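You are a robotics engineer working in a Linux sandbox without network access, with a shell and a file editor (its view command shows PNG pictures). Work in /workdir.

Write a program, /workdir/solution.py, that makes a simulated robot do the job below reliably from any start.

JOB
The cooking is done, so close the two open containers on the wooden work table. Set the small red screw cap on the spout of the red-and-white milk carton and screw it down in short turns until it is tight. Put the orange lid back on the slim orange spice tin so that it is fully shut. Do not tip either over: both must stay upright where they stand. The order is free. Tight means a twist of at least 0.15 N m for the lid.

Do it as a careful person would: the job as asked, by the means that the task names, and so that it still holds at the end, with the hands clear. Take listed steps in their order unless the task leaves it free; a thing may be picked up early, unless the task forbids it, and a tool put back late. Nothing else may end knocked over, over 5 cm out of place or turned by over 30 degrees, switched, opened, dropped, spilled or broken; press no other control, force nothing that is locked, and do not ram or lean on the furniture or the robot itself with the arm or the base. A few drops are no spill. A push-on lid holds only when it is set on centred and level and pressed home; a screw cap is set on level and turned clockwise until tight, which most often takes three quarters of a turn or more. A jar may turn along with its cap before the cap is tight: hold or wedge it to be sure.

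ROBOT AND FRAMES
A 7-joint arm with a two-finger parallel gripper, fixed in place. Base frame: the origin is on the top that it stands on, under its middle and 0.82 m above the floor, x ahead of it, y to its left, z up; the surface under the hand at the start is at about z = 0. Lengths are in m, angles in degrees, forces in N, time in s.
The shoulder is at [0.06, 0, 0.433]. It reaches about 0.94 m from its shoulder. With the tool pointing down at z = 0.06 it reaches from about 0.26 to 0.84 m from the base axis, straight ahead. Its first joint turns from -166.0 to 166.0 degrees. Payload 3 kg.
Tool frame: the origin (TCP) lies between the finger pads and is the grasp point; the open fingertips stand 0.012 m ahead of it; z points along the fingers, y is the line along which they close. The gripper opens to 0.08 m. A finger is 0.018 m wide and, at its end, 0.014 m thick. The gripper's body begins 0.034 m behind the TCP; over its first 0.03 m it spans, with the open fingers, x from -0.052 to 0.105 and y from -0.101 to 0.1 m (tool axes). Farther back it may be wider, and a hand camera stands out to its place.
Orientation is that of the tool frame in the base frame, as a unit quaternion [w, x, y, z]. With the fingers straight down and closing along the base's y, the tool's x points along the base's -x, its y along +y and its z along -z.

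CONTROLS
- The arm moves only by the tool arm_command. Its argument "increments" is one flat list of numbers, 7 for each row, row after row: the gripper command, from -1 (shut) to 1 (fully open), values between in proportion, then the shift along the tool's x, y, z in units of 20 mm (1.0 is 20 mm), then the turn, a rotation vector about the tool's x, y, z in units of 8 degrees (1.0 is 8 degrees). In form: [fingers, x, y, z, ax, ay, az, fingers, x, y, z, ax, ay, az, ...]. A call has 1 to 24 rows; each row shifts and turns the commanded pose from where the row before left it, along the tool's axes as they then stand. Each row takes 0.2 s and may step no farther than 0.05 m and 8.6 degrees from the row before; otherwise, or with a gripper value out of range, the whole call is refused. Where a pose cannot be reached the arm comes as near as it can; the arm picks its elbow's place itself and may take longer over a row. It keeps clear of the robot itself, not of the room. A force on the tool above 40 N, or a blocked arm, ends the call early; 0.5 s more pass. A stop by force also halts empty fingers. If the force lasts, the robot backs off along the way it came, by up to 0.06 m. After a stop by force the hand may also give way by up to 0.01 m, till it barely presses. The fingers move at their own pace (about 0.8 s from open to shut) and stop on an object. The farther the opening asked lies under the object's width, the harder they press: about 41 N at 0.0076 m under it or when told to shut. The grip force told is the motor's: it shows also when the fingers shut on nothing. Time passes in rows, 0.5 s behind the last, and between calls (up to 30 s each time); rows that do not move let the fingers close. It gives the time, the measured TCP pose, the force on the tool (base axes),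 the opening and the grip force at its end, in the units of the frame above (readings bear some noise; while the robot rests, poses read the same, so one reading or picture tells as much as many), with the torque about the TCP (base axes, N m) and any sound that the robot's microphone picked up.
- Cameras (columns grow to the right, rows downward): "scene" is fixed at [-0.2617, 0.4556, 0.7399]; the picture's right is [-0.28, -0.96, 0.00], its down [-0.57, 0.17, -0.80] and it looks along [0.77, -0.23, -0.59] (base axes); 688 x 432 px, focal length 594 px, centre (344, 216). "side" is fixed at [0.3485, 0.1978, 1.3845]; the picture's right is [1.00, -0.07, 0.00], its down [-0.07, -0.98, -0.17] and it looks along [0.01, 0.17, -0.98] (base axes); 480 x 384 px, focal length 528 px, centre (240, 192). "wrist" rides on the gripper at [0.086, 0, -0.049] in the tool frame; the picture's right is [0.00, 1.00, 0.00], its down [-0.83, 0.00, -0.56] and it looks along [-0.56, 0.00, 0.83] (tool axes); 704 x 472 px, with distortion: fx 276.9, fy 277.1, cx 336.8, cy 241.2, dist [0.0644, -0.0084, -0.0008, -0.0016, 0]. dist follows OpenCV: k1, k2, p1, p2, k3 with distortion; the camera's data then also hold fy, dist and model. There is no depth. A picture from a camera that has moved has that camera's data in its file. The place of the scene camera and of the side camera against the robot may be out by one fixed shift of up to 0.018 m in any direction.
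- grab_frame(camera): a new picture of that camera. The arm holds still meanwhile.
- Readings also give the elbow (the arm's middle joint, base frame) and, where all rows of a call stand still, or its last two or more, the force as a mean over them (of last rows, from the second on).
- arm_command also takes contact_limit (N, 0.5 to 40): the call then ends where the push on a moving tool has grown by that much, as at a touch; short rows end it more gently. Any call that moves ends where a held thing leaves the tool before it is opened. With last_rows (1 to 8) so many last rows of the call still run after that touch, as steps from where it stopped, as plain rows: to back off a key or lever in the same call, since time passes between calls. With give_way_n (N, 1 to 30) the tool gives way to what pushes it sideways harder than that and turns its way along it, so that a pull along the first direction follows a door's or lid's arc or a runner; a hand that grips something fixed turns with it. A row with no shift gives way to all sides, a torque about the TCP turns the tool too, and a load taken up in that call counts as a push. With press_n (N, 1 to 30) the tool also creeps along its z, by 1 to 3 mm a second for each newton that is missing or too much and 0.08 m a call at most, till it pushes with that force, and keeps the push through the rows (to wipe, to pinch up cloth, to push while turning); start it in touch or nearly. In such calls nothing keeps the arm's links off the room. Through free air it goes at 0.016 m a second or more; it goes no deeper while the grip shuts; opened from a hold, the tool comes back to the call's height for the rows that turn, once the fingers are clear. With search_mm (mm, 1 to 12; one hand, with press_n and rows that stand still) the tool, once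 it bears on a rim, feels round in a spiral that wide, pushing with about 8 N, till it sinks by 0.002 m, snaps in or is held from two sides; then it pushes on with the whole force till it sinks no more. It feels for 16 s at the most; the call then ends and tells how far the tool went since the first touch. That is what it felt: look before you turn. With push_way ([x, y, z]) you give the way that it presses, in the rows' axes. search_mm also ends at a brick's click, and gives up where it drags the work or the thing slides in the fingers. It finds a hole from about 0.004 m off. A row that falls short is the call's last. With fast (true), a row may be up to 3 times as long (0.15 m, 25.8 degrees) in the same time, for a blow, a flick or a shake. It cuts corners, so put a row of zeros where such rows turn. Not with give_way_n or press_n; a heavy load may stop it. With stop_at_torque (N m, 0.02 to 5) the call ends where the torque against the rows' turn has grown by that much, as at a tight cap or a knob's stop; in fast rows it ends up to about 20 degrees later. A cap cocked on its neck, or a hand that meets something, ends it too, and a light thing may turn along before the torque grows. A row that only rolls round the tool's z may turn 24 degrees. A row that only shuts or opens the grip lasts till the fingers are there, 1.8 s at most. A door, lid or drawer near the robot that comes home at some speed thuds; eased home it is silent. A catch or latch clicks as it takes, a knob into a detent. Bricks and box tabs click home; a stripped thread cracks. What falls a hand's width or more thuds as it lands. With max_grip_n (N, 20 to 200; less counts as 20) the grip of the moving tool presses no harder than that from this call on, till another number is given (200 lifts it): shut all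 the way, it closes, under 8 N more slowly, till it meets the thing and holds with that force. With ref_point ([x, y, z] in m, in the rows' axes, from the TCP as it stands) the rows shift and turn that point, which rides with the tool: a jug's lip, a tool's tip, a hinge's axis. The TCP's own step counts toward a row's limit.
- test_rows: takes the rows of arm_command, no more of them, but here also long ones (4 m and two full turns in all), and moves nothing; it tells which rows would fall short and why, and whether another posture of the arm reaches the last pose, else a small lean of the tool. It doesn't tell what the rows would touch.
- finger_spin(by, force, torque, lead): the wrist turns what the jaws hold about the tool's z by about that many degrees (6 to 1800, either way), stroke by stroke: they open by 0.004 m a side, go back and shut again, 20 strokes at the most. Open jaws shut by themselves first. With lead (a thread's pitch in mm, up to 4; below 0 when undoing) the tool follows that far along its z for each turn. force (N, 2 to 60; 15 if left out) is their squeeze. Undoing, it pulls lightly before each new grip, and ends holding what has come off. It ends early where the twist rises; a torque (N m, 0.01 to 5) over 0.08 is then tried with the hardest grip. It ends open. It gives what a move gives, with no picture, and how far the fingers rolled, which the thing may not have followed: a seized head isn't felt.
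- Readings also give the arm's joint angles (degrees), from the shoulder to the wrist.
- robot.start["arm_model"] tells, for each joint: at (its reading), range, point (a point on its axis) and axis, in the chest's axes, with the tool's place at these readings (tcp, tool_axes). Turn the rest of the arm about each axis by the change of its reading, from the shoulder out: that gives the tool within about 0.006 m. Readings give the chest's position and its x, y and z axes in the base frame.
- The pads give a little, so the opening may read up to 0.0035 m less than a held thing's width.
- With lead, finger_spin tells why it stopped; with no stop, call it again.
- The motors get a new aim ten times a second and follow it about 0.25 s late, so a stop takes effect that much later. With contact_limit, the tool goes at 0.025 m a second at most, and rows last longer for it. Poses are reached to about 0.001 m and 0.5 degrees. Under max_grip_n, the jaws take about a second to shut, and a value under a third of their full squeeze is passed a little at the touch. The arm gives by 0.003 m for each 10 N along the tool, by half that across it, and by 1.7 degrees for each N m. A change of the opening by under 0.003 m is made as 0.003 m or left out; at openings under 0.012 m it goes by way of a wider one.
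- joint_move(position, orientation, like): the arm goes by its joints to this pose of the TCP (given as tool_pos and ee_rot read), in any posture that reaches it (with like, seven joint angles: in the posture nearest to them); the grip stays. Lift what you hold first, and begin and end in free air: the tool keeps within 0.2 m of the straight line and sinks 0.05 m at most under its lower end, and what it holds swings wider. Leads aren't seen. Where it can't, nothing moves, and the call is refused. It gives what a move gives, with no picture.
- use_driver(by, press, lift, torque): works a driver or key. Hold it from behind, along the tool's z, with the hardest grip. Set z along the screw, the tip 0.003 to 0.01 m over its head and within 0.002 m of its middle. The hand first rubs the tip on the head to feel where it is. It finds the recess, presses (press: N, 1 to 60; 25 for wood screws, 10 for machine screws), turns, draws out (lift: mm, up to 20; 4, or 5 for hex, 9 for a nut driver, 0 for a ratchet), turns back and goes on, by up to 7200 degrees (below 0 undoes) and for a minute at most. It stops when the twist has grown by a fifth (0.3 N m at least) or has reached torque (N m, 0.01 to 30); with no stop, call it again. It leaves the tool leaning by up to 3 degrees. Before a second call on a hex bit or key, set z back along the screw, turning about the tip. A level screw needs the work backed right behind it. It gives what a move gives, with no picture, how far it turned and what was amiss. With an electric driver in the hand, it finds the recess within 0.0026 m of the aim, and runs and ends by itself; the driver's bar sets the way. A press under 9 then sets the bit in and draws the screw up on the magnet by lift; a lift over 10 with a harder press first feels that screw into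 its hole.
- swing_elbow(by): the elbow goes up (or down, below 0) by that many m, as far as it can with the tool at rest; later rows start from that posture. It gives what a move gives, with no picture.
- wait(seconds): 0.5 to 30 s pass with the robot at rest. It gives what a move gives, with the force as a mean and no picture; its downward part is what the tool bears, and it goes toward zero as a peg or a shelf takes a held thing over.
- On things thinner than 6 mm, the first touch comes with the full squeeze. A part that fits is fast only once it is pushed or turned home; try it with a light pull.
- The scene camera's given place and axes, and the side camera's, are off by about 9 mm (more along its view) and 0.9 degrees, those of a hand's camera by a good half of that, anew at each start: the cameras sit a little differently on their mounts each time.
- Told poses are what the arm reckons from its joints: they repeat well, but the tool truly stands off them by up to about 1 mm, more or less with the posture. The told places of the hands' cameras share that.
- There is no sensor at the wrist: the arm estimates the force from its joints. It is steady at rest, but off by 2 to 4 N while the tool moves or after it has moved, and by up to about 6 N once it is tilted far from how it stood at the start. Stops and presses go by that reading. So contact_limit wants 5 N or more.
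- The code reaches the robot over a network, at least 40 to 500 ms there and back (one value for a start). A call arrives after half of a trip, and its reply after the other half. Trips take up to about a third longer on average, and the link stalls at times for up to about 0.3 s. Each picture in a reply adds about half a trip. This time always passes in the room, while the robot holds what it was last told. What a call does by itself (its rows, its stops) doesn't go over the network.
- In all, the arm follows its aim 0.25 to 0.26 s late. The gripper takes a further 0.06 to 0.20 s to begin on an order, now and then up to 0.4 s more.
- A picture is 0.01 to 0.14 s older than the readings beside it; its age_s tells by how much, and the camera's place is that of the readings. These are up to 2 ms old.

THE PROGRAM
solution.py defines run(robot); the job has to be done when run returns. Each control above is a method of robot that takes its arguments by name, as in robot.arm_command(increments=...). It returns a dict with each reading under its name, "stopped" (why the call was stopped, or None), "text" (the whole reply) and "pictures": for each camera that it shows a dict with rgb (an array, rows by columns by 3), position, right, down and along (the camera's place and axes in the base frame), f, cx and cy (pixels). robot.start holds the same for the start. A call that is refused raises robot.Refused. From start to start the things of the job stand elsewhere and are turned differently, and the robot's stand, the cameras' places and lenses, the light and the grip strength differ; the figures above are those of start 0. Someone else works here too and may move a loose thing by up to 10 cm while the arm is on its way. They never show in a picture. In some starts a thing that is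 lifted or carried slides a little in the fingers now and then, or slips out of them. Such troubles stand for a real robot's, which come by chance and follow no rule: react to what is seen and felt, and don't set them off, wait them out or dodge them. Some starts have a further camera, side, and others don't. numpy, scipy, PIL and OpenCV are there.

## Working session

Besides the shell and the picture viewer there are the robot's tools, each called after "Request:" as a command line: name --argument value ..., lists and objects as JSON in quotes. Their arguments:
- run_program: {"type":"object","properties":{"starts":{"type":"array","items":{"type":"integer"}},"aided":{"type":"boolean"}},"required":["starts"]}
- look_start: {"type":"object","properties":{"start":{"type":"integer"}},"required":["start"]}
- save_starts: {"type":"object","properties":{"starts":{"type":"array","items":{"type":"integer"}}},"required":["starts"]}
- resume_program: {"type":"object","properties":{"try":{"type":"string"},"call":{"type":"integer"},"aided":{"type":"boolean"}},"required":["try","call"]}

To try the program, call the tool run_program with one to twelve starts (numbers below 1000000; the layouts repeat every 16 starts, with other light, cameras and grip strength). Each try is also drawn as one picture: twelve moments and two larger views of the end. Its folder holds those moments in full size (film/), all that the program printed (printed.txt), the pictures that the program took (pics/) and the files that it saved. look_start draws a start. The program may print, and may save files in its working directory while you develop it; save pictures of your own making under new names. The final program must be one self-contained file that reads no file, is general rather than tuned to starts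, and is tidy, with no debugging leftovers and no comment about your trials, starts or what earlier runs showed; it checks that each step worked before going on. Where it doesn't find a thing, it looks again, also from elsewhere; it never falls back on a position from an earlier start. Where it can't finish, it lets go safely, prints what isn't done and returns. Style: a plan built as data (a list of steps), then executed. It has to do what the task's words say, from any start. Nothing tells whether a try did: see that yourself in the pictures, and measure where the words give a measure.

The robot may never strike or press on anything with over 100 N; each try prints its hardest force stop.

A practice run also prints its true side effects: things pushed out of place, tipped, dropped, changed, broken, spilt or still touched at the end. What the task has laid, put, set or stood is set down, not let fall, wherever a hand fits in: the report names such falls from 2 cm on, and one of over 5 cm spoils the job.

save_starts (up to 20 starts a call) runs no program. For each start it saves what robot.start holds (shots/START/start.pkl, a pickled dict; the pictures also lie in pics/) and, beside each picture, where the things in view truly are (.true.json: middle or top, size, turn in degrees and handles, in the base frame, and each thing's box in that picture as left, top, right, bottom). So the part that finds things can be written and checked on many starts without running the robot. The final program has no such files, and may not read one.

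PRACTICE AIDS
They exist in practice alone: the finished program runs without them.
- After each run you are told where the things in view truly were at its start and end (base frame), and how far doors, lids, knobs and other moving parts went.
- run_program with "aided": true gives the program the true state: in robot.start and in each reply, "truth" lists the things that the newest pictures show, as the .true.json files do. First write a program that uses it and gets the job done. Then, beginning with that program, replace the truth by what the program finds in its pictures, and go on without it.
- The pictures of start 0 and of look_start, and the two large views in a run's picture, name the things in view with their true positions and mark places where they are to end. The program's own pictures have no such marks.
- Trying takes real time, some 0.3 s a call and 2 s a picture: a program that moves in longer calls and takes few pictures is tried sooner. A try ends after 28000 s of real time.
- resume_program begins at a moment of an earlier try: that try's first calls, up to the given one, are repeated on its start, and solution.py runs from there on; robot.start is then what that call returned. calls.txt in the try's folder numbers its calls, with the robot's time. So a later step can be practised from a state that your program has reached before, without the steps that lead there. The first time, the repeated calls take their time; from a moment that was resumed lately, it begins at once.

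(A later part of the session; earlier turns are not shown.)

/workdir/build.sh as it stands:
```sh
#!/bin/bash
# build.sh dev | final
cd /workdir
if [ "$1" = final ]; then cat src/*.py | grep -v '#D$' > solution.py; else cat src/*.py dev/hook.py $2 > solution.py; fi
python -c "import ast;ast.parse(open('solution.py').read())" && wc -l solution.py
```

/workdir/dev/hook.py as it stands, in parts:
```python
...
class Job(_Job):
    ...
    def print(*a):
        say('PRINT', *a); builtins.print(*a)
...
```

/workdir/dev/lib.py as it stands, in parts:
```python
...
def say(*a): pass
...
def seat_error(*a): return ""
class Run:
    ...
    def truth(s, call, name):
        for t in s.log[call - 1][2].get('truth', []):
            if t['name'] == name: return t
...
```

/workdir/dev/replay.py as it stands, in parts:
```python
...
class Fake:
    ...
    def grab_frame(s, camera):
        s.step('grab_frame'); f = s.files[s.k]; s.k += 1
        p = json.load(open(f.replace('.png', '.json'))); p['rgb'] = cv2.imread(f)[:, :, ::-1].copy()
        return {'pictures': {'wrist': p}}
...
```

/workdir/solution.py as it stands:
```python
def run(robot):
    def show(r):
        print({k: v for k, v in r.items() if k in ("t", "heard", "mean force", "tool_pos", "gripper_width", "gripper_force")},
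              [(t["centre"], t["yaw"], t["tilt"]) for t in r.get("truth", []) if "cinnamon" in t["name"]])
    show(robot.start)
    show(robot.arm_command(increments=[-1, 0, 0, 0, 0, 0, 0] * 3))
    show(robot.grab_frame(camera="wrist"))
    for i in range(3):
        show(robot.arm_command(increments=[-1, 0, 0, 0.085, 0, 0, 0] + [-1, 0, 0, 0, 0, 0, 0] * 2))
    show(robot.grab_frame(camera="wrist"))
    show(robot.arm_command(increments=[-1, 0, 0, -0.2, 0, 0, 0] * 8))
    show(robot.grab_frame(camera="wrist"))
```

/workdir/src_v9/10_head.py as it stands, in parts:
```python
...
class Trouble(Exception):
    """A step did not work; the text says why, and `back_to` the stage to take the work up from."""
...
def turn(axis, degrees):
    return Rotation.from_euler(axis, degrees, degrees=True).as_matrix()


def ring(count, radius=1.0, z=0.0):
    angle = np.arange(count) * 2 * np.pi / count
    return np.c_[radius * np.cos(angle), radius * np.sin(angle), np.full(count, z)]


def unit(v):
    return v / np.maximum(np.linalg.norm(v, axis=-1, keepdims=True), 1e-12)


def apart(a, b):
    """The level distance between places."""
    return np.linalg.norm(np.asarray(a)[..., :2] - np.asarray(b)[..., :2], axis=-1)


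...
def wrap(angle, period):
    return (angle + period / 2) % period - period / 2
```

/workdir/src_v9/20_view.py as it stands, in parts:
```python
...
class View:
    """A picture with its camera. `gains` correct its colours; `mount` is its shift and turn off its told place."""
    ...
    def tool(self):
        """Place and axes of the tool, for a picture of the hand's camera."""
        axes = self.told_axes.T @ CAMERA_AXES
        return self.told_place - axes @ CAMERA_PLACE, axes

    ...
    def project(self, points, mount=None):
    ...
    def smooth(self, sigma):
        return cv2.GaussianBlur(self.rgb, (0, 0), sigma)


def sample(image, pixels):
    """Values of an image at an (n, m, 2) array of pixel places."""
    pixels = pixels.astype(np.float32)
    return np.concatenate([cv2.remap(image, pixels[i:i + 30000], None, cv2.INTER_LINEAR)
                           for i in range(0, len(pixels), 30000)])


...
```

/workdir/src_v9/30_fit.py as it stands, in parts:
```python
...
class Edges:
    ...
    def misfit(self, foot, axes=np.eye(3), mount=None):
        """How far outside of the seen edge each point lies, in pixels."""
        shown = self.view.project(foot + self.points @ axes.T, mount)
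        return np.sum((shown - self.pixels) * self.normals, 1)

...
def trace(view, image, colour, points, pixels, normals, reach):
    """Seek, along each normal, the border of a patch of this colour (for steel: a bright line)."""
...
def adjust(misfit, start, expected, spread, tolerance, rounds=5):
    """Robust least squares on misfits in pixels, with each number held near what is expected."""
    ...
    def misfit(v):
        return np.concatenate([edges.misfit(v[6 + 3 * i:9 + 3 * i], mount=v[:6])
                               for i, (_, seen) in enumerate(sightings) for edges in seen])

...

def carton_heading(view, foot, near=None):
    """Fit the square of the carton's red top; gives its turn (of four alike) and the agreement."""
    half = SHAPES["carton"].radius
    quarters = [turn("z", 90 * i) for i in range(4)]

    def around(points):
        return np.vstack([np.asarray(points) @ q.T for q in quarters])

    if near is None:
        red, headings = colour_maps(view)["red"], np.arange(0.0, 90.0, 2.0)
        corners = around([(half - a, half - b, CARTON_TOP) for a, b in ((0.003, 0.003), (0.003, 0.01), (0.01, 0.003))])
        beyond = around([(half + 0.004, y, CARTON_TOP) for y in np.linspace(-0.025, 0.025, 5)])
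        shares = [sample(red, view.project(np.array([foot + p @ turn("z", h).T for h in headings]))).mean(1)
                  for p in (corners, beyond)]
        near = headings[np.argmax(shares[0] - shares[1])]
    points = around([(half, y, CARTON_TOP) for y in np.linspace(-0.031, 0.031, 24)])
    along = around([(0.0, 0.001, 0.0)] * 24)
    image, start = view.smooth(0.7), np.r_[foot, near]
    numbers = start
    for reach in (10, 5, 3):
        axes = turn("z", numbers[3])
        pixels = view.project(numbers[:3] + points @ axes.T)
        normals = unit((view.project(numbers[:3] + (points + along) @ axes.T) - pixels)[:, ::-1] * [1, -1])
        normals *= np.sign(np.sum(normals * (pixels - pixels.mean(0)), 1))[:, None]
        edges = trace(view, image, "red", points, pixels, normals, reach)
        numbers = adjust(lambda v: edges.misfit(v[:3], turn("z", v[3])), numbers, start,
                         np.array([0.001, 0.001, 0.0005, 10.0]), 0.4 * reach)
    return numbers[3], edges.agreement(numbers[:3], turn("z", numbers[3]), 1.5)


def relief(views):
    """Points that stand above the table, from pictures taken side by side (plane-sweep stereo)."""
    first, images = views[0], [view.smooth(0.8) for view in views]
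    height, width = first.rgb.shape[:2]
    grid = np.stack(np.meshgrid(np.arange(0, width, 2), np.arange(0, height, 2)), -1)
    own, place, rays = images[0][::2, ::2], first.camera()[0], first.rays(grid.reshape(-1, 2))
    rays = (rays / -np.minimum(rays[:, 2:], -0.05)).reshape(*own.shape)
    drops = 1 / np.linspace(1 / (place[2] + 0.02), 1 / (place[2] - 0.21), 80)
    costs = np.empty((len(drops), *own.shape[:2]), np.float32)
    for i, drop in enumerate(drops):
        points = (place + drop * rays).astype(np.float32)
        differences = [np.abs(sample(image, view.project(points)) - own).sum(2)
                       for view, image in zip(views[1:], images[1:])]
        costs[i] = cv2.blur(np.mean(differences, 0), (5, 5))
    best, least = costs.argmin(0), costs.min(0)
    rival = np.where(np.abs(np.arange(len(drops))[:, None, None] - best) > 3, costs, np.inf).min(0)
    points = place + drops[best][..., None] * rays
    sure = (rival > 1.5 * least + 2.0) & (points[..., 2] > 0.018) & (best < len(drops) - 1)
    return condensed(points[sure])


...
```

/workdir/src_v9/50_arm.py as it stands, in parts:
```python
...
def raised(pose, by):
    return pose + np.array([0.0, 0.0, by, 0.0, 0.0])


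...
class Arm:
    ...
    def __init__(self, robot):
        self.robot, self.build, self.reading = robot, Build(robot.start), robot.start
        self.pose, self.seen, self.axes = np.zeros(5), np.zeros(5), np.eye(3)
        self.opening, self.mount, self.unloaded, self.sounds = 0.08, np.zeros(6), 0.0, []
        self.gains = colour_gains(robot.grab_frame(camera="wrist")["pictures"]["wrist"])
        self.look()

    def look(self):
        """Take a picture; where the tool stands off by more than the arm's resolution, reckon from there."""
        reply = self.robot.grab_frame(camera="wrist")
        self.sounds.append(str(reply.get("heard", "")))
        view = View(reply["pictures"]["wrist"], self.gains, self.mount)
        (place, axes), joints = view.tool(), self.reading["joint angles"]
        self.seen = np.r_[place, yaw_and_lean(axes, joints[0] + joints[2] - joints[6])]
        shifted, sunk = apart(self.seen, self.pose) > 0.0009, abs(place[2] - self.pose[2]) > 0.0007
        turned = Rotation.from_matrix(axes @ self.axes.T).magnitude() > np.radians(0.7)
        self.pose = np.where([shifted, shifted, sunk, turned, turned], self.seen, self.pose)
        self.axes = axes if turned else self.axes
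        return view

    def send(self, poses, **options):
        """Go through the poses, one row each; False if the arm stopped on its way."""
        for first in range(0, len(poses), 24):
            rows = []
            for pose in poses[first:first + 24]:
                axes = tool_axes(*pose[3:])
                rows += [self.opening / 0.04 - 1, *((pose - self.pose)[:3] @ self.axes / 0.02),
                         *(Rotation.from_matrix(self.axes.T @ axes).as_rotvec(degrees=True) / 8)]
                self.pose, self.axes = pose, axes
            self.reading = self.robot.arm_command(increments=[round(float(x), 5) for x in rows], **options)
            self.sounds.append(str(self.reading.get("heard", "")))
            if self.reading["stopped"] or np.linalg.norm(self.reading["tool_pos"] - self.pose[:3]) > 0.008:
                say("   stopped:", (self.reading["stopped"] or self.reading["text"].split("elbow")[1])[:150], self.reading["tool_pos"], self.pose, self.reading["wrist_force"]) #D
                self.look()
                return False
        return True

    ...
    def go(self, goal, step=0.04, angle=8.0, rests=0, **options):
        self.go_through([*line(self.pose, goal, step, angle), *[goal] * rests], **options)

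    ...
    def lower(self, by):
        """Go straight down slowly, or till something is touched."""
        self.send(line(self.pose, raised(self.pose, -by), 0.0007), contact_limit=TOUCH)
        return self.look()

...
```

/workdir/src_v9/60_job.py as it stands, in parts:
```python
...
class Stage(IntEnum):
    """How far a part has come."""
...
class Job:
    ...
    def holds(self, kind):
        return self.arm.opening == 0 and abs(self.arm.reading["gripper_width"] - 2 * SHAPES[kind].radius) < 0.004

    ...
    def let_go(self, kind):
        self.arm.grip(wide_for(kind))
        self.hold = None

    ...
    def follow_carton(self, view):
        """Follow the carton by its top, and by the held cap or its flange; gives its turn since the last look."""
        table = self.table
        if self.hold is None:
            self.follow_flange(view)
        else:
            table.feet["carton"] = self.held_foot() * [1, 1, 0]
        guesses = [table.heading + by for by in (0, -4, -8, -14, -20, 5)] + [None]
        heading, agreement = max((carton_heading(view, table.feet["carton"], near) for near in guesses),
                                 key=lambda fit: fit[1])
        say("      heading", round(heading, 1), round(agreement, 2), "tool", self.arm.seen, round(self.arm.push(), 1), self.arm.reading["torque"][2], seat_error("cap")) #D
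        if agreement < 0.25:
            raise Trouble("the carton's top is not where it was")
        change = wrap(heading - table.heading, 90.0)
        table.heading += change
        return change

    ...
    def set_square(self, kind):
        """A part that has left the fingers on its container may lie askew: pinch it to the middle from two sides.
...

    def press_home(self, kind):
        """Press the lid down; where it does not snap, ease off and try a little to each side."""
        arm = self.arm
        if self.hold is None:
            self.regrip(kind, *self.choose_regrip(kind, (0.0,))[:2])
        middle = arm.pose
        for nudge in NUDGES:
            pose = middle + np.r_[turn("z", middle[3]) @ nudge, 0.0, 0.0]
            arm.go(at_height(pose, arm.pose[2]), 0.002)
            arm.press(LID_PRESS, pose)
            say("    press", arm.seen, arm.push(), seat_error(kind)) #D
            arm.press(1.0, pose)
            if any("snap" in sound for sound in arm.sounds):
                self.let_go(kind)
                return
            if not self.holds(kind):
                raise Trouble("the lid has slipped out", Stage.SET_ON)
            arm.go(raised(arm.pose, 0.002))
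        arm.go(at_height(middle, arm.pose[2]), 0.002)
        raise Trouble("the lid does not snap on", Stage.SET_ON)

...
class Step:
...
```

View /workdir/v/a.png

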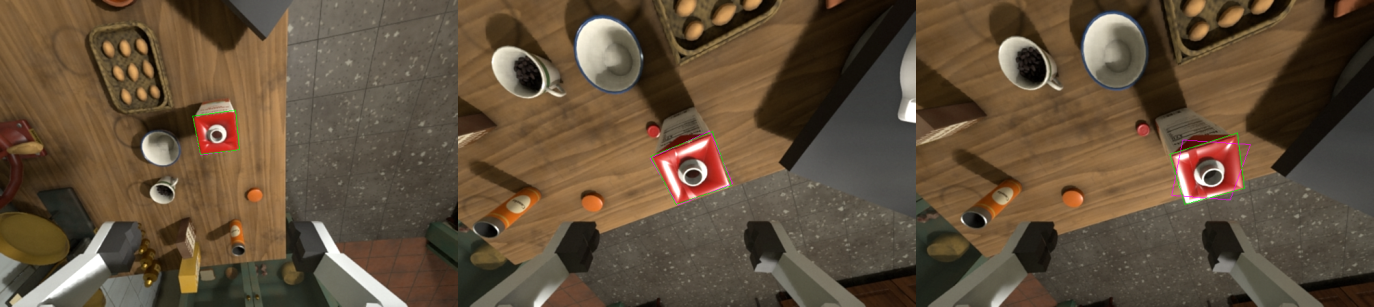

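```bash
cd /workdir && python - <<'EOF'
p='src/30_fit.py'; s=open(p).read()
a=s.index('def carton_heading'); b=s.index('def relief')
s=s[:a]+'''def carton_heading(view, foot, guesses=range(0, 90, 9)):
    """Fit the square of the carton's red top from several guesses; gives its turn (of four alike) and the agreement."""
    side = np.array([(SHAPES["carton"].radius, y, CARTON_TOP) for y in np.linspace(-0.031, 0.031, 24)])
    points, next_points = (np.vstack([(side + [0, by, 0]) @ turn("z", 90 * i).T for i in range(4)]) for by in (0, 0.001))
    image = view.smooth(0.7)

    def fit(guess):
        numbers = start = np.r_[foot, guess]
        for reach in (10, 5, 3):
            pixels, ahead = (view.project(numbers[:3] + p @ turn("z", numbers[3]).T) for p in (points, next_points))
            normals = unit((ahead - pixels)[:, ::-1] * [1, -1])
            normals *= np.sign(np.sum(normals * (pixels - pixels.mean(0)), 1))[:, None]
            edges = trace(view, image, "red", points, pixels, normals, reach)
            numbers = adjust(lambda v: edges.misfit(v[:3], turn("z", v[3])), numbers, start,
                             np.array([0.001, 0.001, 0.0005, 10.0]), 0.4 * reach)
        return numbers[3], edges.agreement(numbers[:3], turn("z", numbers[3]), 1.5)

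    return max(map(fit, guesses), key=lambda result: result[1])


def rose_with_hand(before, after, foot):
    """Whether the side of the tin at this foot has kept its place in the pictures rather than on the table."""
    radius, camera = SHAPES["tin"].radius, before.camera()[0]
    side = np.vstack([ring(60, radius, z) for z in np.arange(0.002, 0.095, 0.001)])
    sight = camera - foot - side
    at_lid = side + sight * (SHAPES["tin"].height - 0.013 - side[:, 2:]) / sight[:, 2:]
    shown = (np.sum(side * sight * [1, 1, 0], 1) > 0) & (apart(at_lid, UP) > SHAPES["lid"].radius + 0.001)
    was, now = (view.project(foot + side[shown])[None] for view in (before, after))
    seen, image = sample(before.smooth(1.0), was), after.smooth(1.0)
    risen, stayed = (np.abs(sample(image, pixels) - seen).mean() for pixels in (was, now))
    say("    pull", shown.sum(), round(risen, 2), round(stayed, 2), round(risen / stayed, 2), seat_error("lid")) #D
    return risen < 0.9 * stayed


'''+s[b:]
open(p,'w').write(s)
p='src/60_job.py'; s=open(p).read()
old=s[s.index('        guesses = [table.heading + by for by in (0, -4'):s.index('        say("      heading"')]
s=s.replace(old,'''        guesses = [table.heading + by for by in (0, -4, -8, -14, -20, -32, -44, -56, 20, 5)]
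        heading, agreement = carton_heading(view, table.feet["carton"], guesses)
''')
s=s.replace('''    def press_home(self, kind):
        """Press the lid down; where it does not snap, ease off and try a little to each side."""
''','''    def lid_is_fast(self):
        """Pull lightly, and see whether the tin comes along; it is set down again."""
        arm = self.arm
        before = arm.look()
        arm.go(raised(arm.pose, 0.007), 0.002)
        after = arm.look()
        arm.lower(after.tool()[0][2] - before.tool()[0][2])
        return rose_with_hand(before, after, self.table.feet["tin"])

    def press_home(self, kind):
        """Press the lid down till it is heard to snap or is found fast; else try a little to each side."""
''')
old=s[s.index('            if any("snap" in sound'):s.index('            arm.go(raised(arm.pose, 0.002))')]
s=s.replace(old,'''            if "snap" not in arm.heard and not self.holds(kind):
                raise Trouble("the lid has slipped out", Stage.SET_ON)
            if "snap" in arm.heard or self.lid_is_fast():
                self.let_go(kind)
                return
''')
open(p,'w').write(s)
p='src/50_arm.py'; s=open(p).read()
s=s.replace('self.unloaded, self.sounds = 0.08, np.zeros(6), 0.0, []','self.unloaded, self.heard = 0.08, np.zeros(6), 0.0, ""')
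s=s.replace('''        reply = self.robot.grab_frame(camera="wrist")
        self.sounds.append(str(reply.get("heard", "")))
        view = View(reply["pictures"]["wrist"], self.gains, self.mount)
''','''        view = View(self.robot.grab_frame(camera="wrist")["pictures"]["wrist"], self.gains, self.mount)
''')
s=s.replace('self.sounds.append(str(self.reading.get("heard", "")))','self.heard += str(self.reading.get("heard", ""))')
open(p,'w').write(s)
EOF
grep -n "sounds\|heard" src/*.py
cat > dev/t_head.py <<'EOF'
import sys, re, time
sys.path.insert(0, '/workdir/dev')
from lib import *
old = {}
exec(''.join(open(f).read() for f in sorted(glob.glob('/workdir/src_v9/*.py'))), old)
rows=[]
for d in sorted(glob.glob('/workdir/runs/0[345]*/log.pkl')):
    d=os.path.dirname(d)
    if '/054_' in d: continue
    try: r=Run(d)
    except Exception as e: continue
    for m in list(re.finditer(r'\[(\d+)\]\s+recognise carton ([\d.]+) \[(.*?)\] ([\d.]+)', open(d+'/dbg.txt').read()))[:5]:
        c=int(m[1]); foot=np.array(m[3].split(),float)
        t=r.truth(c,'milk carton')
        if t is None or c not in r.file or apart(foot,t['centre'])>0.015 or t['tilt']>2: continue
        v=r.view(c, None if c>10 else np.zeros(6))
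        t0=time.process_time(); n=carton_heading(v,foot); t0=time.process_time()-t0
        o=old['carton_heading'](v,foot)
        rows.append((abs(wrap(o[0]-t['yaw'],90)),o[1],abs(wrap(n[0]-t['yaw'],90)),n[1],t0))
        if rows[-1][2]>4: print(d[-14:],c,np.round(rows[-1],2),v.told_place)
a=np.array(rows); print(len(a),'old>4',(a[:,0]>4).sum(),'old>10',(a[:,0]>10).sum(),'new>4',(a[:,2]>4).sum(),'new>10',(a[:,2]>10).sum(),np.quantile(a,[0,.02,.5,.95,1],axis=0))
EOF
python dev/t_head.py
```

```text
src/50_arm.py:35:        self.opening, self.mount, self.unloaded, self.heard = 0.08, np.zeros(6), 0.0, ""
src/50_arm.py:60:            self.heard += str(self.reading.get("heard", ""))
src/60_job.py:630:        """Press the lid down till it is heard to snap or is found fast; else try a little to each side."""
src/60_job.py:641:            if "snap" not in arm.heard and not self.holds(kind):
src/60_job.py:643:            if "snap" in arm.heard or self.lid_is_fast():
ns/033_start19 31 [4.18 0.43 4.73 0.43 0.06] [0.3385 0.1373 0.3193]
ns/033_start27 3 [0.56 0.38 6.47 0.5  0.06] [0.2507 0.3167 0.4827]
ns/034_start13 31 [38.12  0.26  4.62  0.55  0.06] [0.4825 0.2308 0.3627]
ns/034_start45 33 [42.87  0.17  8.12  0.39  0.06] [0.4746 0.2465 0.33  ]
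ns/035_start50 5 [5.42 0.5  4.75 0.51 0.06] [0.3344 0.2253 0.4828]
ns/036_start50 5 [1.21 0.46 6.73 0.48 0.06] [0.3348 0.226  0.4832]
ns/041_start50 5 [5.42 0.5  4.75 0.51 0.06] [0.3344 0.2253 0.4828]
s/053_start162 6 [3.89 0.54 5.06 0.55 0.06] [0.3361 0.2246 0.4838]
273 old>4 19 old>10 16 new>4 8 new>10 0 [[ 0.0004  0.1562  0.001   0.375   0.0529]
 [ 0.0131  0.2117  0.0063  0.4525  0.0537]
 [ 0.6035  0.6771  0.7007  0.7188  0.0561]
 [28.563   0.9583  3.0035  0.9583  0.0604]
 [42.8721  0.9896  8.1163  0.9896  0.0643]]
```

```bash
cd /workdir && cat > dev/deaf.py <<'EOF'

# ---- development only: no sounds, no cap, a pull before the press
_Tap = Tap
class Tap(_Tap):
    def __getattr__(s, name):
        inner = _Tap.__getattr__(s, name)
        def call(**k):
            rep = inner(**k); rep.pop('heard', None); return rep
        return call
def _early(job, kind):
    job.set_square(kind)
    if job.hold is not None: print('fast before press', job.lid_is_fast(), 'lean', round(job.hold[3]))
PLAN[:] = PLAN[:2] + [Step("cap", "skip", lambda j, k: None, Stage.CHECKED)] + [s if s.gives != Stage.SQUARE else Step("lid", "early", _early, Stage.SQUARE) for s in PLAN[9:]]
EOF
./build.sh dev dev/deaf.py
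```

```text
1601 solution.py
```

Request:
run_program --starts '[298,2014,2011,2019,2012,2096]' --aided true

```text
start 298: the program ran to its end; ended at 126 s after 111 calls; force stops 0; side effects: none; picture: runs/059_start298/film.png
truly, at the start (base frame, m): milk carton middle [0.334, 0.202, 0.099], turned 4.0 degrees; cinnamon tin middle [0.615, 0.515, 0.054], turned -111.0 degrees; coffee mill wheel middle [0.669, -0.047, 0.183], turned to 0.0 degrees (shut 0.0, open 360.0); unshelled almond middle [0.416, 0.034, 0.015], turned -131.0 degrees; unshelled almond middle [0.453, 0.069, 0.015], turned -135.0 degrees; unshelled almond middle [0.393, 0.059, 0.015], turned -145.0 degrees; unshelled almond middle [0.425, 0.095, 0.015], turned -137.0 degrees; unshelled almond middle [0.384, -0.001, 0.015], turned -143.0 degrees; unshelled almond middle [0.36, 0.026, 0.015], turned -143.0 degrees; unshelled almond middle [0.367, 0.083, 0.015], turned -131.0 degrees; almond basket middle [0.392, 0.06, 0.015], turned -135.0 degrees; unshelled almond middle [0.401, 0.117, 0.015], turned -131.0 degrees; unshelled almond middle [0.335, 0.052, 0.015], turned -126.0 degrees; almond cracker lever middle [0.563, -0.309, 0.231], turned to -0.0 degrees (shut 0.0, open 80.0); glazed bowl middle [0.506, 0.202, 0.025], turned -42.0 degrees; small clay dish middle [0.262, -0.035, 0.015], turned 135.0 degrees
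truly, at the end (base frame, m): milk carton middle [0.334, 0.202, 0.099], turned 4.0 degrees; cinnamon tin middle [0.615, 0.513, 0.054], turned -112.0 degrees; cinnamon tin lid middle [0.615, 0.513, 0.103], turned 146.0 degrees; chocolate box middle [0.725, 0.421, 0.05], turned -127.0 degrees; noodle box middle [0.817, 0.499, 0.06], turned -141.0 degrees; green-banded coffee cup middle [0.609, 0.275, 0.029], turned 165.0 degrees; lid middle [0.41, 0.297, 0.006], turned 135.0 degrees; brass weight middle [0.849, 0.304, 0.018], turned -135.0 degrees; brass weight middle [0.88, 0.336, 0.022], turned -135.0 degrees; brass weight middle [0.824, 0.279, 0.014], turned -135.0 degrees; glazed bowl middle [0.506, 0.202, 0.025], turned -42.0 degrees; brass weight middle [0.919, 0.375, 0.03], turned -135.0 degrees
truly, parts that move: coffee mill wheel turns from 0 (shut) to 360 (open) degrees: 0 at the start, 0 to 0 on the way, 0 at the end; almond cracker lever turns from 0 (shut) to 80 (open) degrees: -0 at the start, -0 to -0 on the way, -0 at the end
fast before press False lean 0
Both containers are closed.

start 2014: the program ran to its end; ended at 111 s after 113 calls; force stops 0; side effects: none; picture: runs/059_start2014/film.png
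truly, at the start (base frame, m): milk carton middle [0.561, 0.489, 0.099], turned 49.0 degrees; cinnamon tin middle [0.531, 0.595, 0.054], turned 88.0 degrees; coffee mill wheel middle [0.633, -0.082, 0.183], turned to 0.0 degrees (shut 0.0, open 360.0); glazed bowl middle [0.47, 0.166, 0.025], turned -42.0 degrees; unshelled almond middle [0.418, 0.034, 0.015], turned -135.0 degrees; green-banded coffee cup middle [0.574, 0.239, 0.029], turned 165.0 degrees; unshelled almond middle [0.389, 0.06, 0.015], turned -137.0 degrees; unshelled almond middle [0.38, -0.001, 0.015], turned -131.0 degrees; unshelled almond middle [0.366, 0.082, 0.015], turned -131.0 degrees; unshelled almond middle [0.358, 0.024, 0.015], turned -145.0 degrees; right balance pan middle [0.845, 0.031, 0.112], slid to -0.0 (shut -0.012, open 0.012); almond basket middle [0.357, 0.025, 0.015], turned -135.0 degrees; unshelled almond middle [0.331, 0.048, 0.015], turned -131.0 degrees; unshelled almond middle [0.348, -0.036, 0.015], turned -143.0 degrees; unshelled almond middle [0.325, -0.009, 0.015], turned -143.0 degrees; unshelled almond middle [0.299, 0.017, 0.015], turned -126.0 degrees
truly, at the end (base frame, m): milk carton middle [0.561, 0.489, 0.099], turned 49.0 degrees; cinnamon tin middle [0.528, 0.594, 0.054], turned 87.0 degrees; cinnamon tin lid middle [0.528, 0.594, 0.103], turned 30.0 degrees; chocolate box middle [0.689, 0.385, 0.05], turned -127.0 degrees; noodle box middle [0.781, 0.463, 0.06], turned -141.0 degrees
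truly, parts that move: coffee mill wheel turns from 0 (shut) to 360 (open) degrees: 0 at the start, 0 to 0 on the way, 0 at the end; right balance pan slides from -12 (shut) to 12 (open) mm: -0 at the start, -0 to -0 on the way, -0 at the end
fast before press False lean 14
Both containers are closed.

start 2011: the program ran to its end; ended at 110 s after 105 calls; force stops 0; side effects: none; picture: runs/059_start2011/film.png
truly, at the start (base frame, m): milk carton middle [0.385, 0.484, 0.099], turned -102.0 degrees; cinnamon tin middle [0.467, 0.427, 0.054], turned 126.0 degrees; coffee mill wheel middle [0.669, -0.047, 0.183], turned to 0.0 degrees (shut 0.0, open 360.0); unshelled almond middle [0.453, 0.069, 0.015], turned -135.0 degrees; unshelled almond middle [0.425, 0.095, 0.015], turned -137.0 degrees; unshelled almond middle [0.416, 0.034, 0.015], turned -131.0 degrees; unshelled almond middle [0.401, 0.117, 0.015], turned -131.0 degrees; unshelled almond middle [0.393, 0.059, 0.015], turned -145.0 degrees; glazed bowl middle [0.506, 0.202, 0.025], turned -42.0 degrees; almond basket middle [0.392, 0.06, 0.015], turned -135.0 degrees; unshelled almond middle [0.367, 0.083, 0.015], turned -131.0 degrees; unshelled almond middle [0.384, -0.001, 0.015], turned -143.0 degrees; unshelled almond middle [0.36, 0.026, 0.015], turned -143.0 degrees; unshelled almond middle [0.335, 0.052, 0.015], turned -126.0 degrees; green-banded coffee cup middle [0.609, 0.275, 0.029], turned 165.0 degrees; lid middle [0.41, 0.297, 0.006], turned 135.0 degrees
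truly, at the end (base frame, m): milk carton middle [0.385, 0.484, 0.099], turned -102.0 degrees; cinnamon tin middle [0.466, 0.429, 0.054], turned 128.0 degrees; cinnamon tin lid middle [0.466, 0.429, 0.103], turned 35.0 degrees; lid middle [0.41, 0.297, 0.006], turned 135.0 degrees; green-banded coffee cup middle [0.609, 0.275, 0.029], turned 165.0 degrees; glazed bowl middle [0.506, 0.202, 0.025], turned -42.0 degrees; chocolate box middle [0.725, 0.421, 0.05], turned -127.0 degrees; unshelled almond middle [0.401, 0.117, 0.015], turned -131.0 degrees; noodle box middle [0.817, 0.499, 0.06], turned -141.0 degrees; left table drawer middle [0.499, 0.398, -0.13], slid to 0.0 (shut 0.0, open 0.328); unshelled almond middle [0.425, 0.095, 0.015], turned -137.0 degrees
truly, parts that move: coffee mill wheel turns from 0 (shut) to 360 (open) degrees: 0 at the start, 0 to 0 on the way, 0 at the end; left table drawer slides from 0 (shut) to 328 (open) mm: 0 at the start, 0 to 0 on the way, 0 at the end
fast before press False lean 25
Both containers are closed.

start 2019: the program ran to its end; ended at 106 s after 107 calls; force stops 0; side effects: none; picture: runs/059_start2019/film.png
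truly, at the start (base frame, m): milk carton middle [0.583, 0.389, 0.099], turned 117.0 degrees; cinnamon tin middle [0.498, 0.348, 0.054], turned -32.0 degrees; glazed bowl middle [0.435, 0.131, 0.025], turned -42.0 degrees; green-banded coffee cup middle [0.538, 0.204, 0.029], turned 165.0 degrees; lid middle [0.339, 0.226, 0.006], turned 135.0 degrees; chocolate box middle [0.654, 0.35, 0.05], turned -127.0 degrees; unshelled almond middle [0.33, 0.047, 0.015], turned -131.0 degrees; unshelled almond middle [0.354, 0.025, 0.015], turned -137.0 degrees; cinnamon tin lid middle [0.417, 0.445, 0.007], turned 135.0 degrees; coffee mill wheel middle [0.598, -0.117, 0.183], turned to 0.0 degrees (shut 0.0, open 360.0)
truly, at the end (base frame, m): milk carton middle [0.583, 0.389, 0.099], turned 117.0 degrees; cinnamon tin middle [0.497, 0.348, 0.054], turned -32.0 degrees; cinnamon tin lid middle [0.497, 0.348, 0.103], turned 146.0 degrees; chocolate box middle [0.654, 0.35, 0.05], turned -127.0 degrees; green-banded coffee cup middle [0.538, 0.204, 0.029], turned 165.0 degrees; lid middle [0.339, 0.226, 0.006], turned 135.0 degrees; glazed bowl middle [0.435, 0.131, 0.025], turned -42.0 degrees; noodle box middle [0.746, 0.428, 0.06], turned -141.0 degrees; brass weight middle [0.753, 0.209, 0.014], turned -135.0 degrees; brass weight middle [0.778, 0.233, 0.018], turned -135.0 degrees; brass weight middle [0.81, 0.265, 0.022], turned -135.0 degrees; unshelled almond middle [0.33, 0.047, 0.015], turned -131.0 degrees
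truly, parts that move: coffee mill wheel turns from 0 (shut) to 360 (open) degrees: 0 at the start, 0 to 0 on the way, 0 at the end
fast before press False lean 14
Both containers are closed.

start 2012: the program ran to its end; ended at 393 s after 329 calls; force stops 0; side effects: none; picture: runs/059_start2012/film.png
truly, at the start (base frame, m): milk carton middle [0.372, 0.416, 0.099], turned 138.0 degrees; cinnamon tin middle [0.504, 0.651, 0.054], turned -53.0 degrees; lid middle [0.41, 0.297, 0.006], turned 135.0 degrees
truly, at the end (base frame, m): milk carton middle [0.372, 0.416, 0.099], turned 138.0 degrees; cinnamon tin middle [0.504, 0.65, 0.054], turned -52.0 degrees; cinnamon tin lid middle [0.504, 0.65, 0.103], turned 97.0 degrees; noodle box middle [0.817, 0.499, 0.06], turned -141.0 degrees
truly, parts that move: left table drawer slides from 0 (shut) to 328 (open) mm: 0 at the start, 0 to 0 on the way, 0 at the end
Could not pick up the lid: the arm did not get there: stopped in row 13: the held thing left the tool; the commanded pose is now the measured one
fast before press False lean 0
Both containers are closed.

start 2096: the program ran to its end; ended at 128 s after 112 calls; force stops 0; side effects: none; picture: runs/059_start2096/film.png
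truly, at the start (base frame, m): milk carton middle [0.311, 0.219, 0.099], turned -156.0 degrees; cinnamon tin middle [0.445, 0.582, 0.054], turned -165.0 degrees; lid middle [0.375, 0.262, 0.006], turned 135.0 degrees
truly, at the end (base frame, m): milk carton middle [0.311, 0.219, 0.099], turned -156.0 degrees; cinnamon tin middle [0.443, 0.582, 0.054], turned -167.0 degrees; cinnamon tin lid middle [0.443, 0.582, 0.103], turned 134.0 degrees; chocolate box middle [0.689, 0.385, 0.05], turned -127.0 degrees; noodle box middle [0.781, 0.463, 0.06], turned -141.0 degrees; lid middle [0.375, 0.262, 0.006], turned 135.0 degrees
truly, parts that move: left table drawer slides from 0 (shut) to 328 (open) mm: 0 at the start, 0 to 0 on the way, 0 at the end
fast before press False lean 0
Both containers are closed.
```

```bash
cd /workdir && grep -E "pull|HEARD" runs/059_*/dbg.txt | cut -c10-150; grep -E "STEP|PRINT|TRUE|hollow|grip|room|pinched" runs/059_start2012/dbg.txt | grep -v lean | cut -c1-130 | head -50
```

```text
start2011/dbg.txt:[72]     pull 2332 5.9 3.83 1.54 part [0.466, 0.428, 0.105] tilt 4 cont [0.467, 0.428] yaw 126.0 tilt 0 rel -96.0
start2011/dbg.txt:[82]    HEARD snap
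start2011/dbg.txt:[100]     pull 2341 2.92 3.43 0.85 part [0.466, 0.43, 0.104] tilt 1 cont [0.466, 0.429] yaw 128.0 tilt 1 rel -93.0
start2012/dbg.txt:[76]    HEARD thud
start2012/dbg.txt:[290]     pull 2088 4.6 2.95 1.56 part [0.504, 0.651, 0.104] tilt 0 cont [0.504, 0.651] yaw -52.0 tilt 0 rel 149.0
start2012/dbg.txt:[300]    HEARD snap
start2012/dbg.txt:[324]     pull 2095 3.22 5.31 0.61 part [0.504, 0.65, 0.103] tilt 0 cont [0.504, 0.65] yaw -52.0 tilt 0 rel 149.0
start2014/dbg.txt:[76]     pull 2300 7.57 3.7 2.04 part [0.529, 0.597, 0.105] tilt 0 cont [0.53, 0.596] yaw 88.0 tilt 0 rel -56.0
start2014/dbg.txt:[86]    HEARD snap
start2014/dbg.txt:[108]     pull 2309 1.89 6.25 0.3 part [0.528, 0.595, 0.103] tilt 0 cont [0.528, 0.594] yaw 87.0 tilt 0 rel -57.0
start2019/dbg.txt:[74]     pull 2279 12.39 10.29 1.2 part [0.497, 0.348, 0.105] tilt 0 cont [0.497, 0.348] yaw -32.0 tilt 0 rel 178.0
start2019/dbg.txt:[82]    HEARD snap
start2019/dbg.txt:[102]     pull 2290 2.13 7.1 0.3 part [0.496, 0.347, 0.104] tilt 1 cont [0.496, 0.347] yaw -32.0 tilt 1 rel 178.0
start2096/dbg.txt:[75]     pull 2106 4.52 3.42 1.32 part [0.445, 0.582, 0.104] tilt 0 cont [0.445, 0.582] yaw -165.0 tilt 0 rel -59.0
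start2096/dbg.txt:[83]    HEARD snap
start2096/dbg.txt:[107]     pull 2115 4.64 7.17 0.65 part [0.443, 0.581, 0.103] tilt 1 cont [0.443, 0.581] yaw -167.0 tilt 1 rel -59.0
start298/dbg.txt:[72]     pull 2114 5.65 4.34 1.3 part [0.615, 0.514, 0.105] tilt 0 cont [0.615, 0.514] yaw -112.0 tilt 0 rel -98.0
start298/dbg.txt:[84]    HEARD snap
start298/dbg.txt:[106]     pull 2121 2.7 5.78 0.47 part [0.615, 0.514, 0.104] tilt 0 cont [0.615, 0.513] yaw -112.0 tilt 0 rel -102.0
[2] STEP calibrate the hand's camera 0.0
[16] STEP find the carton 17.3
[24] STEP skip 22.5
[25] STEP calibrate the hand's camera 22.5
[25] STEP find the tin 22.5
[31] STEP see that the lid lies right side up 28.7
[37]    hollowness [np.float32(-0.1), np.float32(-0.1), np.float32(-0.1)]
[37] STEP bring the lid into the open 33.9
[50]    grip 0.0486 28.9
[52]    TRUE SLIDE cinnamon tin lid [ -0.2   0.3   8.4 -86.5   0.   14. ] -> [ -0.3  -0.1   8.2 -68.5   1.   14. ] z 0.263
[53]    TRUE SLIDE cinnamon tin lid [ -0.3  -0.1   8.2 -68.5   1.   14. ] -> [  0.1   0.1   8.6 -78.4   1.   14.1] z 0.261
[60] STEP pick up the lid 87.2
[74]    grip 0.0474 29.1
[76]    TRUE MOVE cinnamon tin lid [0.259 0.323 0.007] -> [0.251 0.329 0.009] tilt 178
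[77] PRINT Could not pick up the lid: the arm did not get there: stopped in row 13: the held thing left the tool; the commanded po
[80] STEP see that the lid lies right side up 108.8
[100]    hollowness [np.float32(0.41), np.float32(0.53), np.float32(0.56)]
[100]    turning room 0.004808034382198369 137.28254509266856
[111]    grip 0.0477 29.3
[127]    hollowness [np.float32(0.38), np.float32(0.53), np.float32(0.54)]
[127]    turning room 0.02 130.20509077755875
[140]    grip 0.0486 28.7
[142]    TRUE SLIDE cinnamon tin lid [   1.9    0.4   10.1 -151.1  180.    33.1] -> [  1.3   0.8  10.1 -94.2  92.  -54.5] z 0.032
[147]    TRUE MOVE cinnamon tin lid [0.217 0.327 0.025] -> [0.233 0.306 0.007] tilt 180
[164]    hollowness [np.float32(0.34), np.float32(0.45), np.float32(0.55)]
[164]    turning room 0.0 82.13438646022418
[175]    grip 0.049 29.1
[191]    hollowness [np.float32(0.51), np.float32(0.58), np.float32(0.55)]
[191]    turning room 0.02 142.45564851233246
[204]    grip 0.0486 28.9
[206]    TRUE SLIDE cinnamon tin lid [   2.    -0.2    9.9 -179.2  180.    33. ] -> [   2.2    0.5    9.5 -164.7   93.   -54.2] z 
[210]    TRUE MOVE cinnamon tin lid [0.261 0.294 0.025] -> [0.283 0.288 0.007] tilt 180
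[222]    hollowness [np.float32(0.48), np.float32(0.46), np.float32(0.57)]
[222]    turning room 0.014473706334308752 140.02840341051763
[235]    grip 0.0485 29.2
[237]    TRUE SLIDE cinnamon tin lid [   2.2   -0.    10.2 -143.   180.    32.9] -> [  2.9   0.    9.6 -91.2  90.  -56.9] z 0.032
[244]    TRUE SLIDE cinnamon tin lid [  0.2  -0.3   8.3 -90.   90.   30. ] -> [  0.2  -0.1   8.6 -47.   21.  -39.7] z 0.03
[248]    TRUE MOVE cinnamon tin lid [0.281 0.29  0.015] -> [0.282 0.289 0.007] tilt 0
[257]    hollowness [np.float32(-0.1), np.float32(-0.12), np.float32(-0.1)]
[257] STEP bring the lid into the open 322.1
[257] STEP pick up the lid 322.1
[268]    grip 0.0478 28.9
[270]    TRUE SLIDE cinnamon tin lid [ 0.7  0.   5.9 19.3  0.   0.1] -> [ 0.4  0.1  5.2 13.3  0.   0.1] z 0.264
[271] STEP set the lid on the tin 339.2
[271]   set on: room 0.02 yaw 82.11591176971984
[272]    TRUE SLIDE cinnamon tin lid [ 0.4  0.1  5.2 13.3  0.   0.1] -> [ 0.5  0.4  8.8 15.1  0.  -0.2] z 0.262
[285] STEP early 356.4
[290] STEP press the lid home 361.0
[325] STEP check the lid 388.4
[329] PRINT Both containers are closed.
```

```bash
cd /workdir && sed -i 's/return risen < 0.9 \* stayed/return risen < 0.95 * stayed/' src/30_fit.py && ./build.sh final && awk 'length>120 {print FILENAME": "FNR": "$0}' solution.py
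```

```text
1473 solution.py
solution.py: 407:     points, next_points = (np.vstack([(side + [0, by, 0]) @ turn("z", 90 * i).T for i in range(4)]) for by in (0, 0.001))
```

```bash
cd /workdir && python - <<'EOF'
p='src/30_fit.py'; s=open(p).read()
s=s.replace('''    points, next_points = (np.vstack([(side + [0, by, 0]) @ turn("z", 90 * i).T for i in range(4)]) for by in (0, 0.001))
''','''    points, next_points = (np.vstack([(side + [0, by, 0]) @ turn("z", 90 * i).T for i in range(4)])
                           for by in (0.0, 0.001))
''')
open(p,'w').write(s)
EOF
./build.sh final && awk 'length>120' solution.py | wc -l; cp -r src src_v10; md5sum solution.py
```

```text
1474 solution.py
0
2c77dfabfa47c5adea041c8ebd24faf9  solution.py
```

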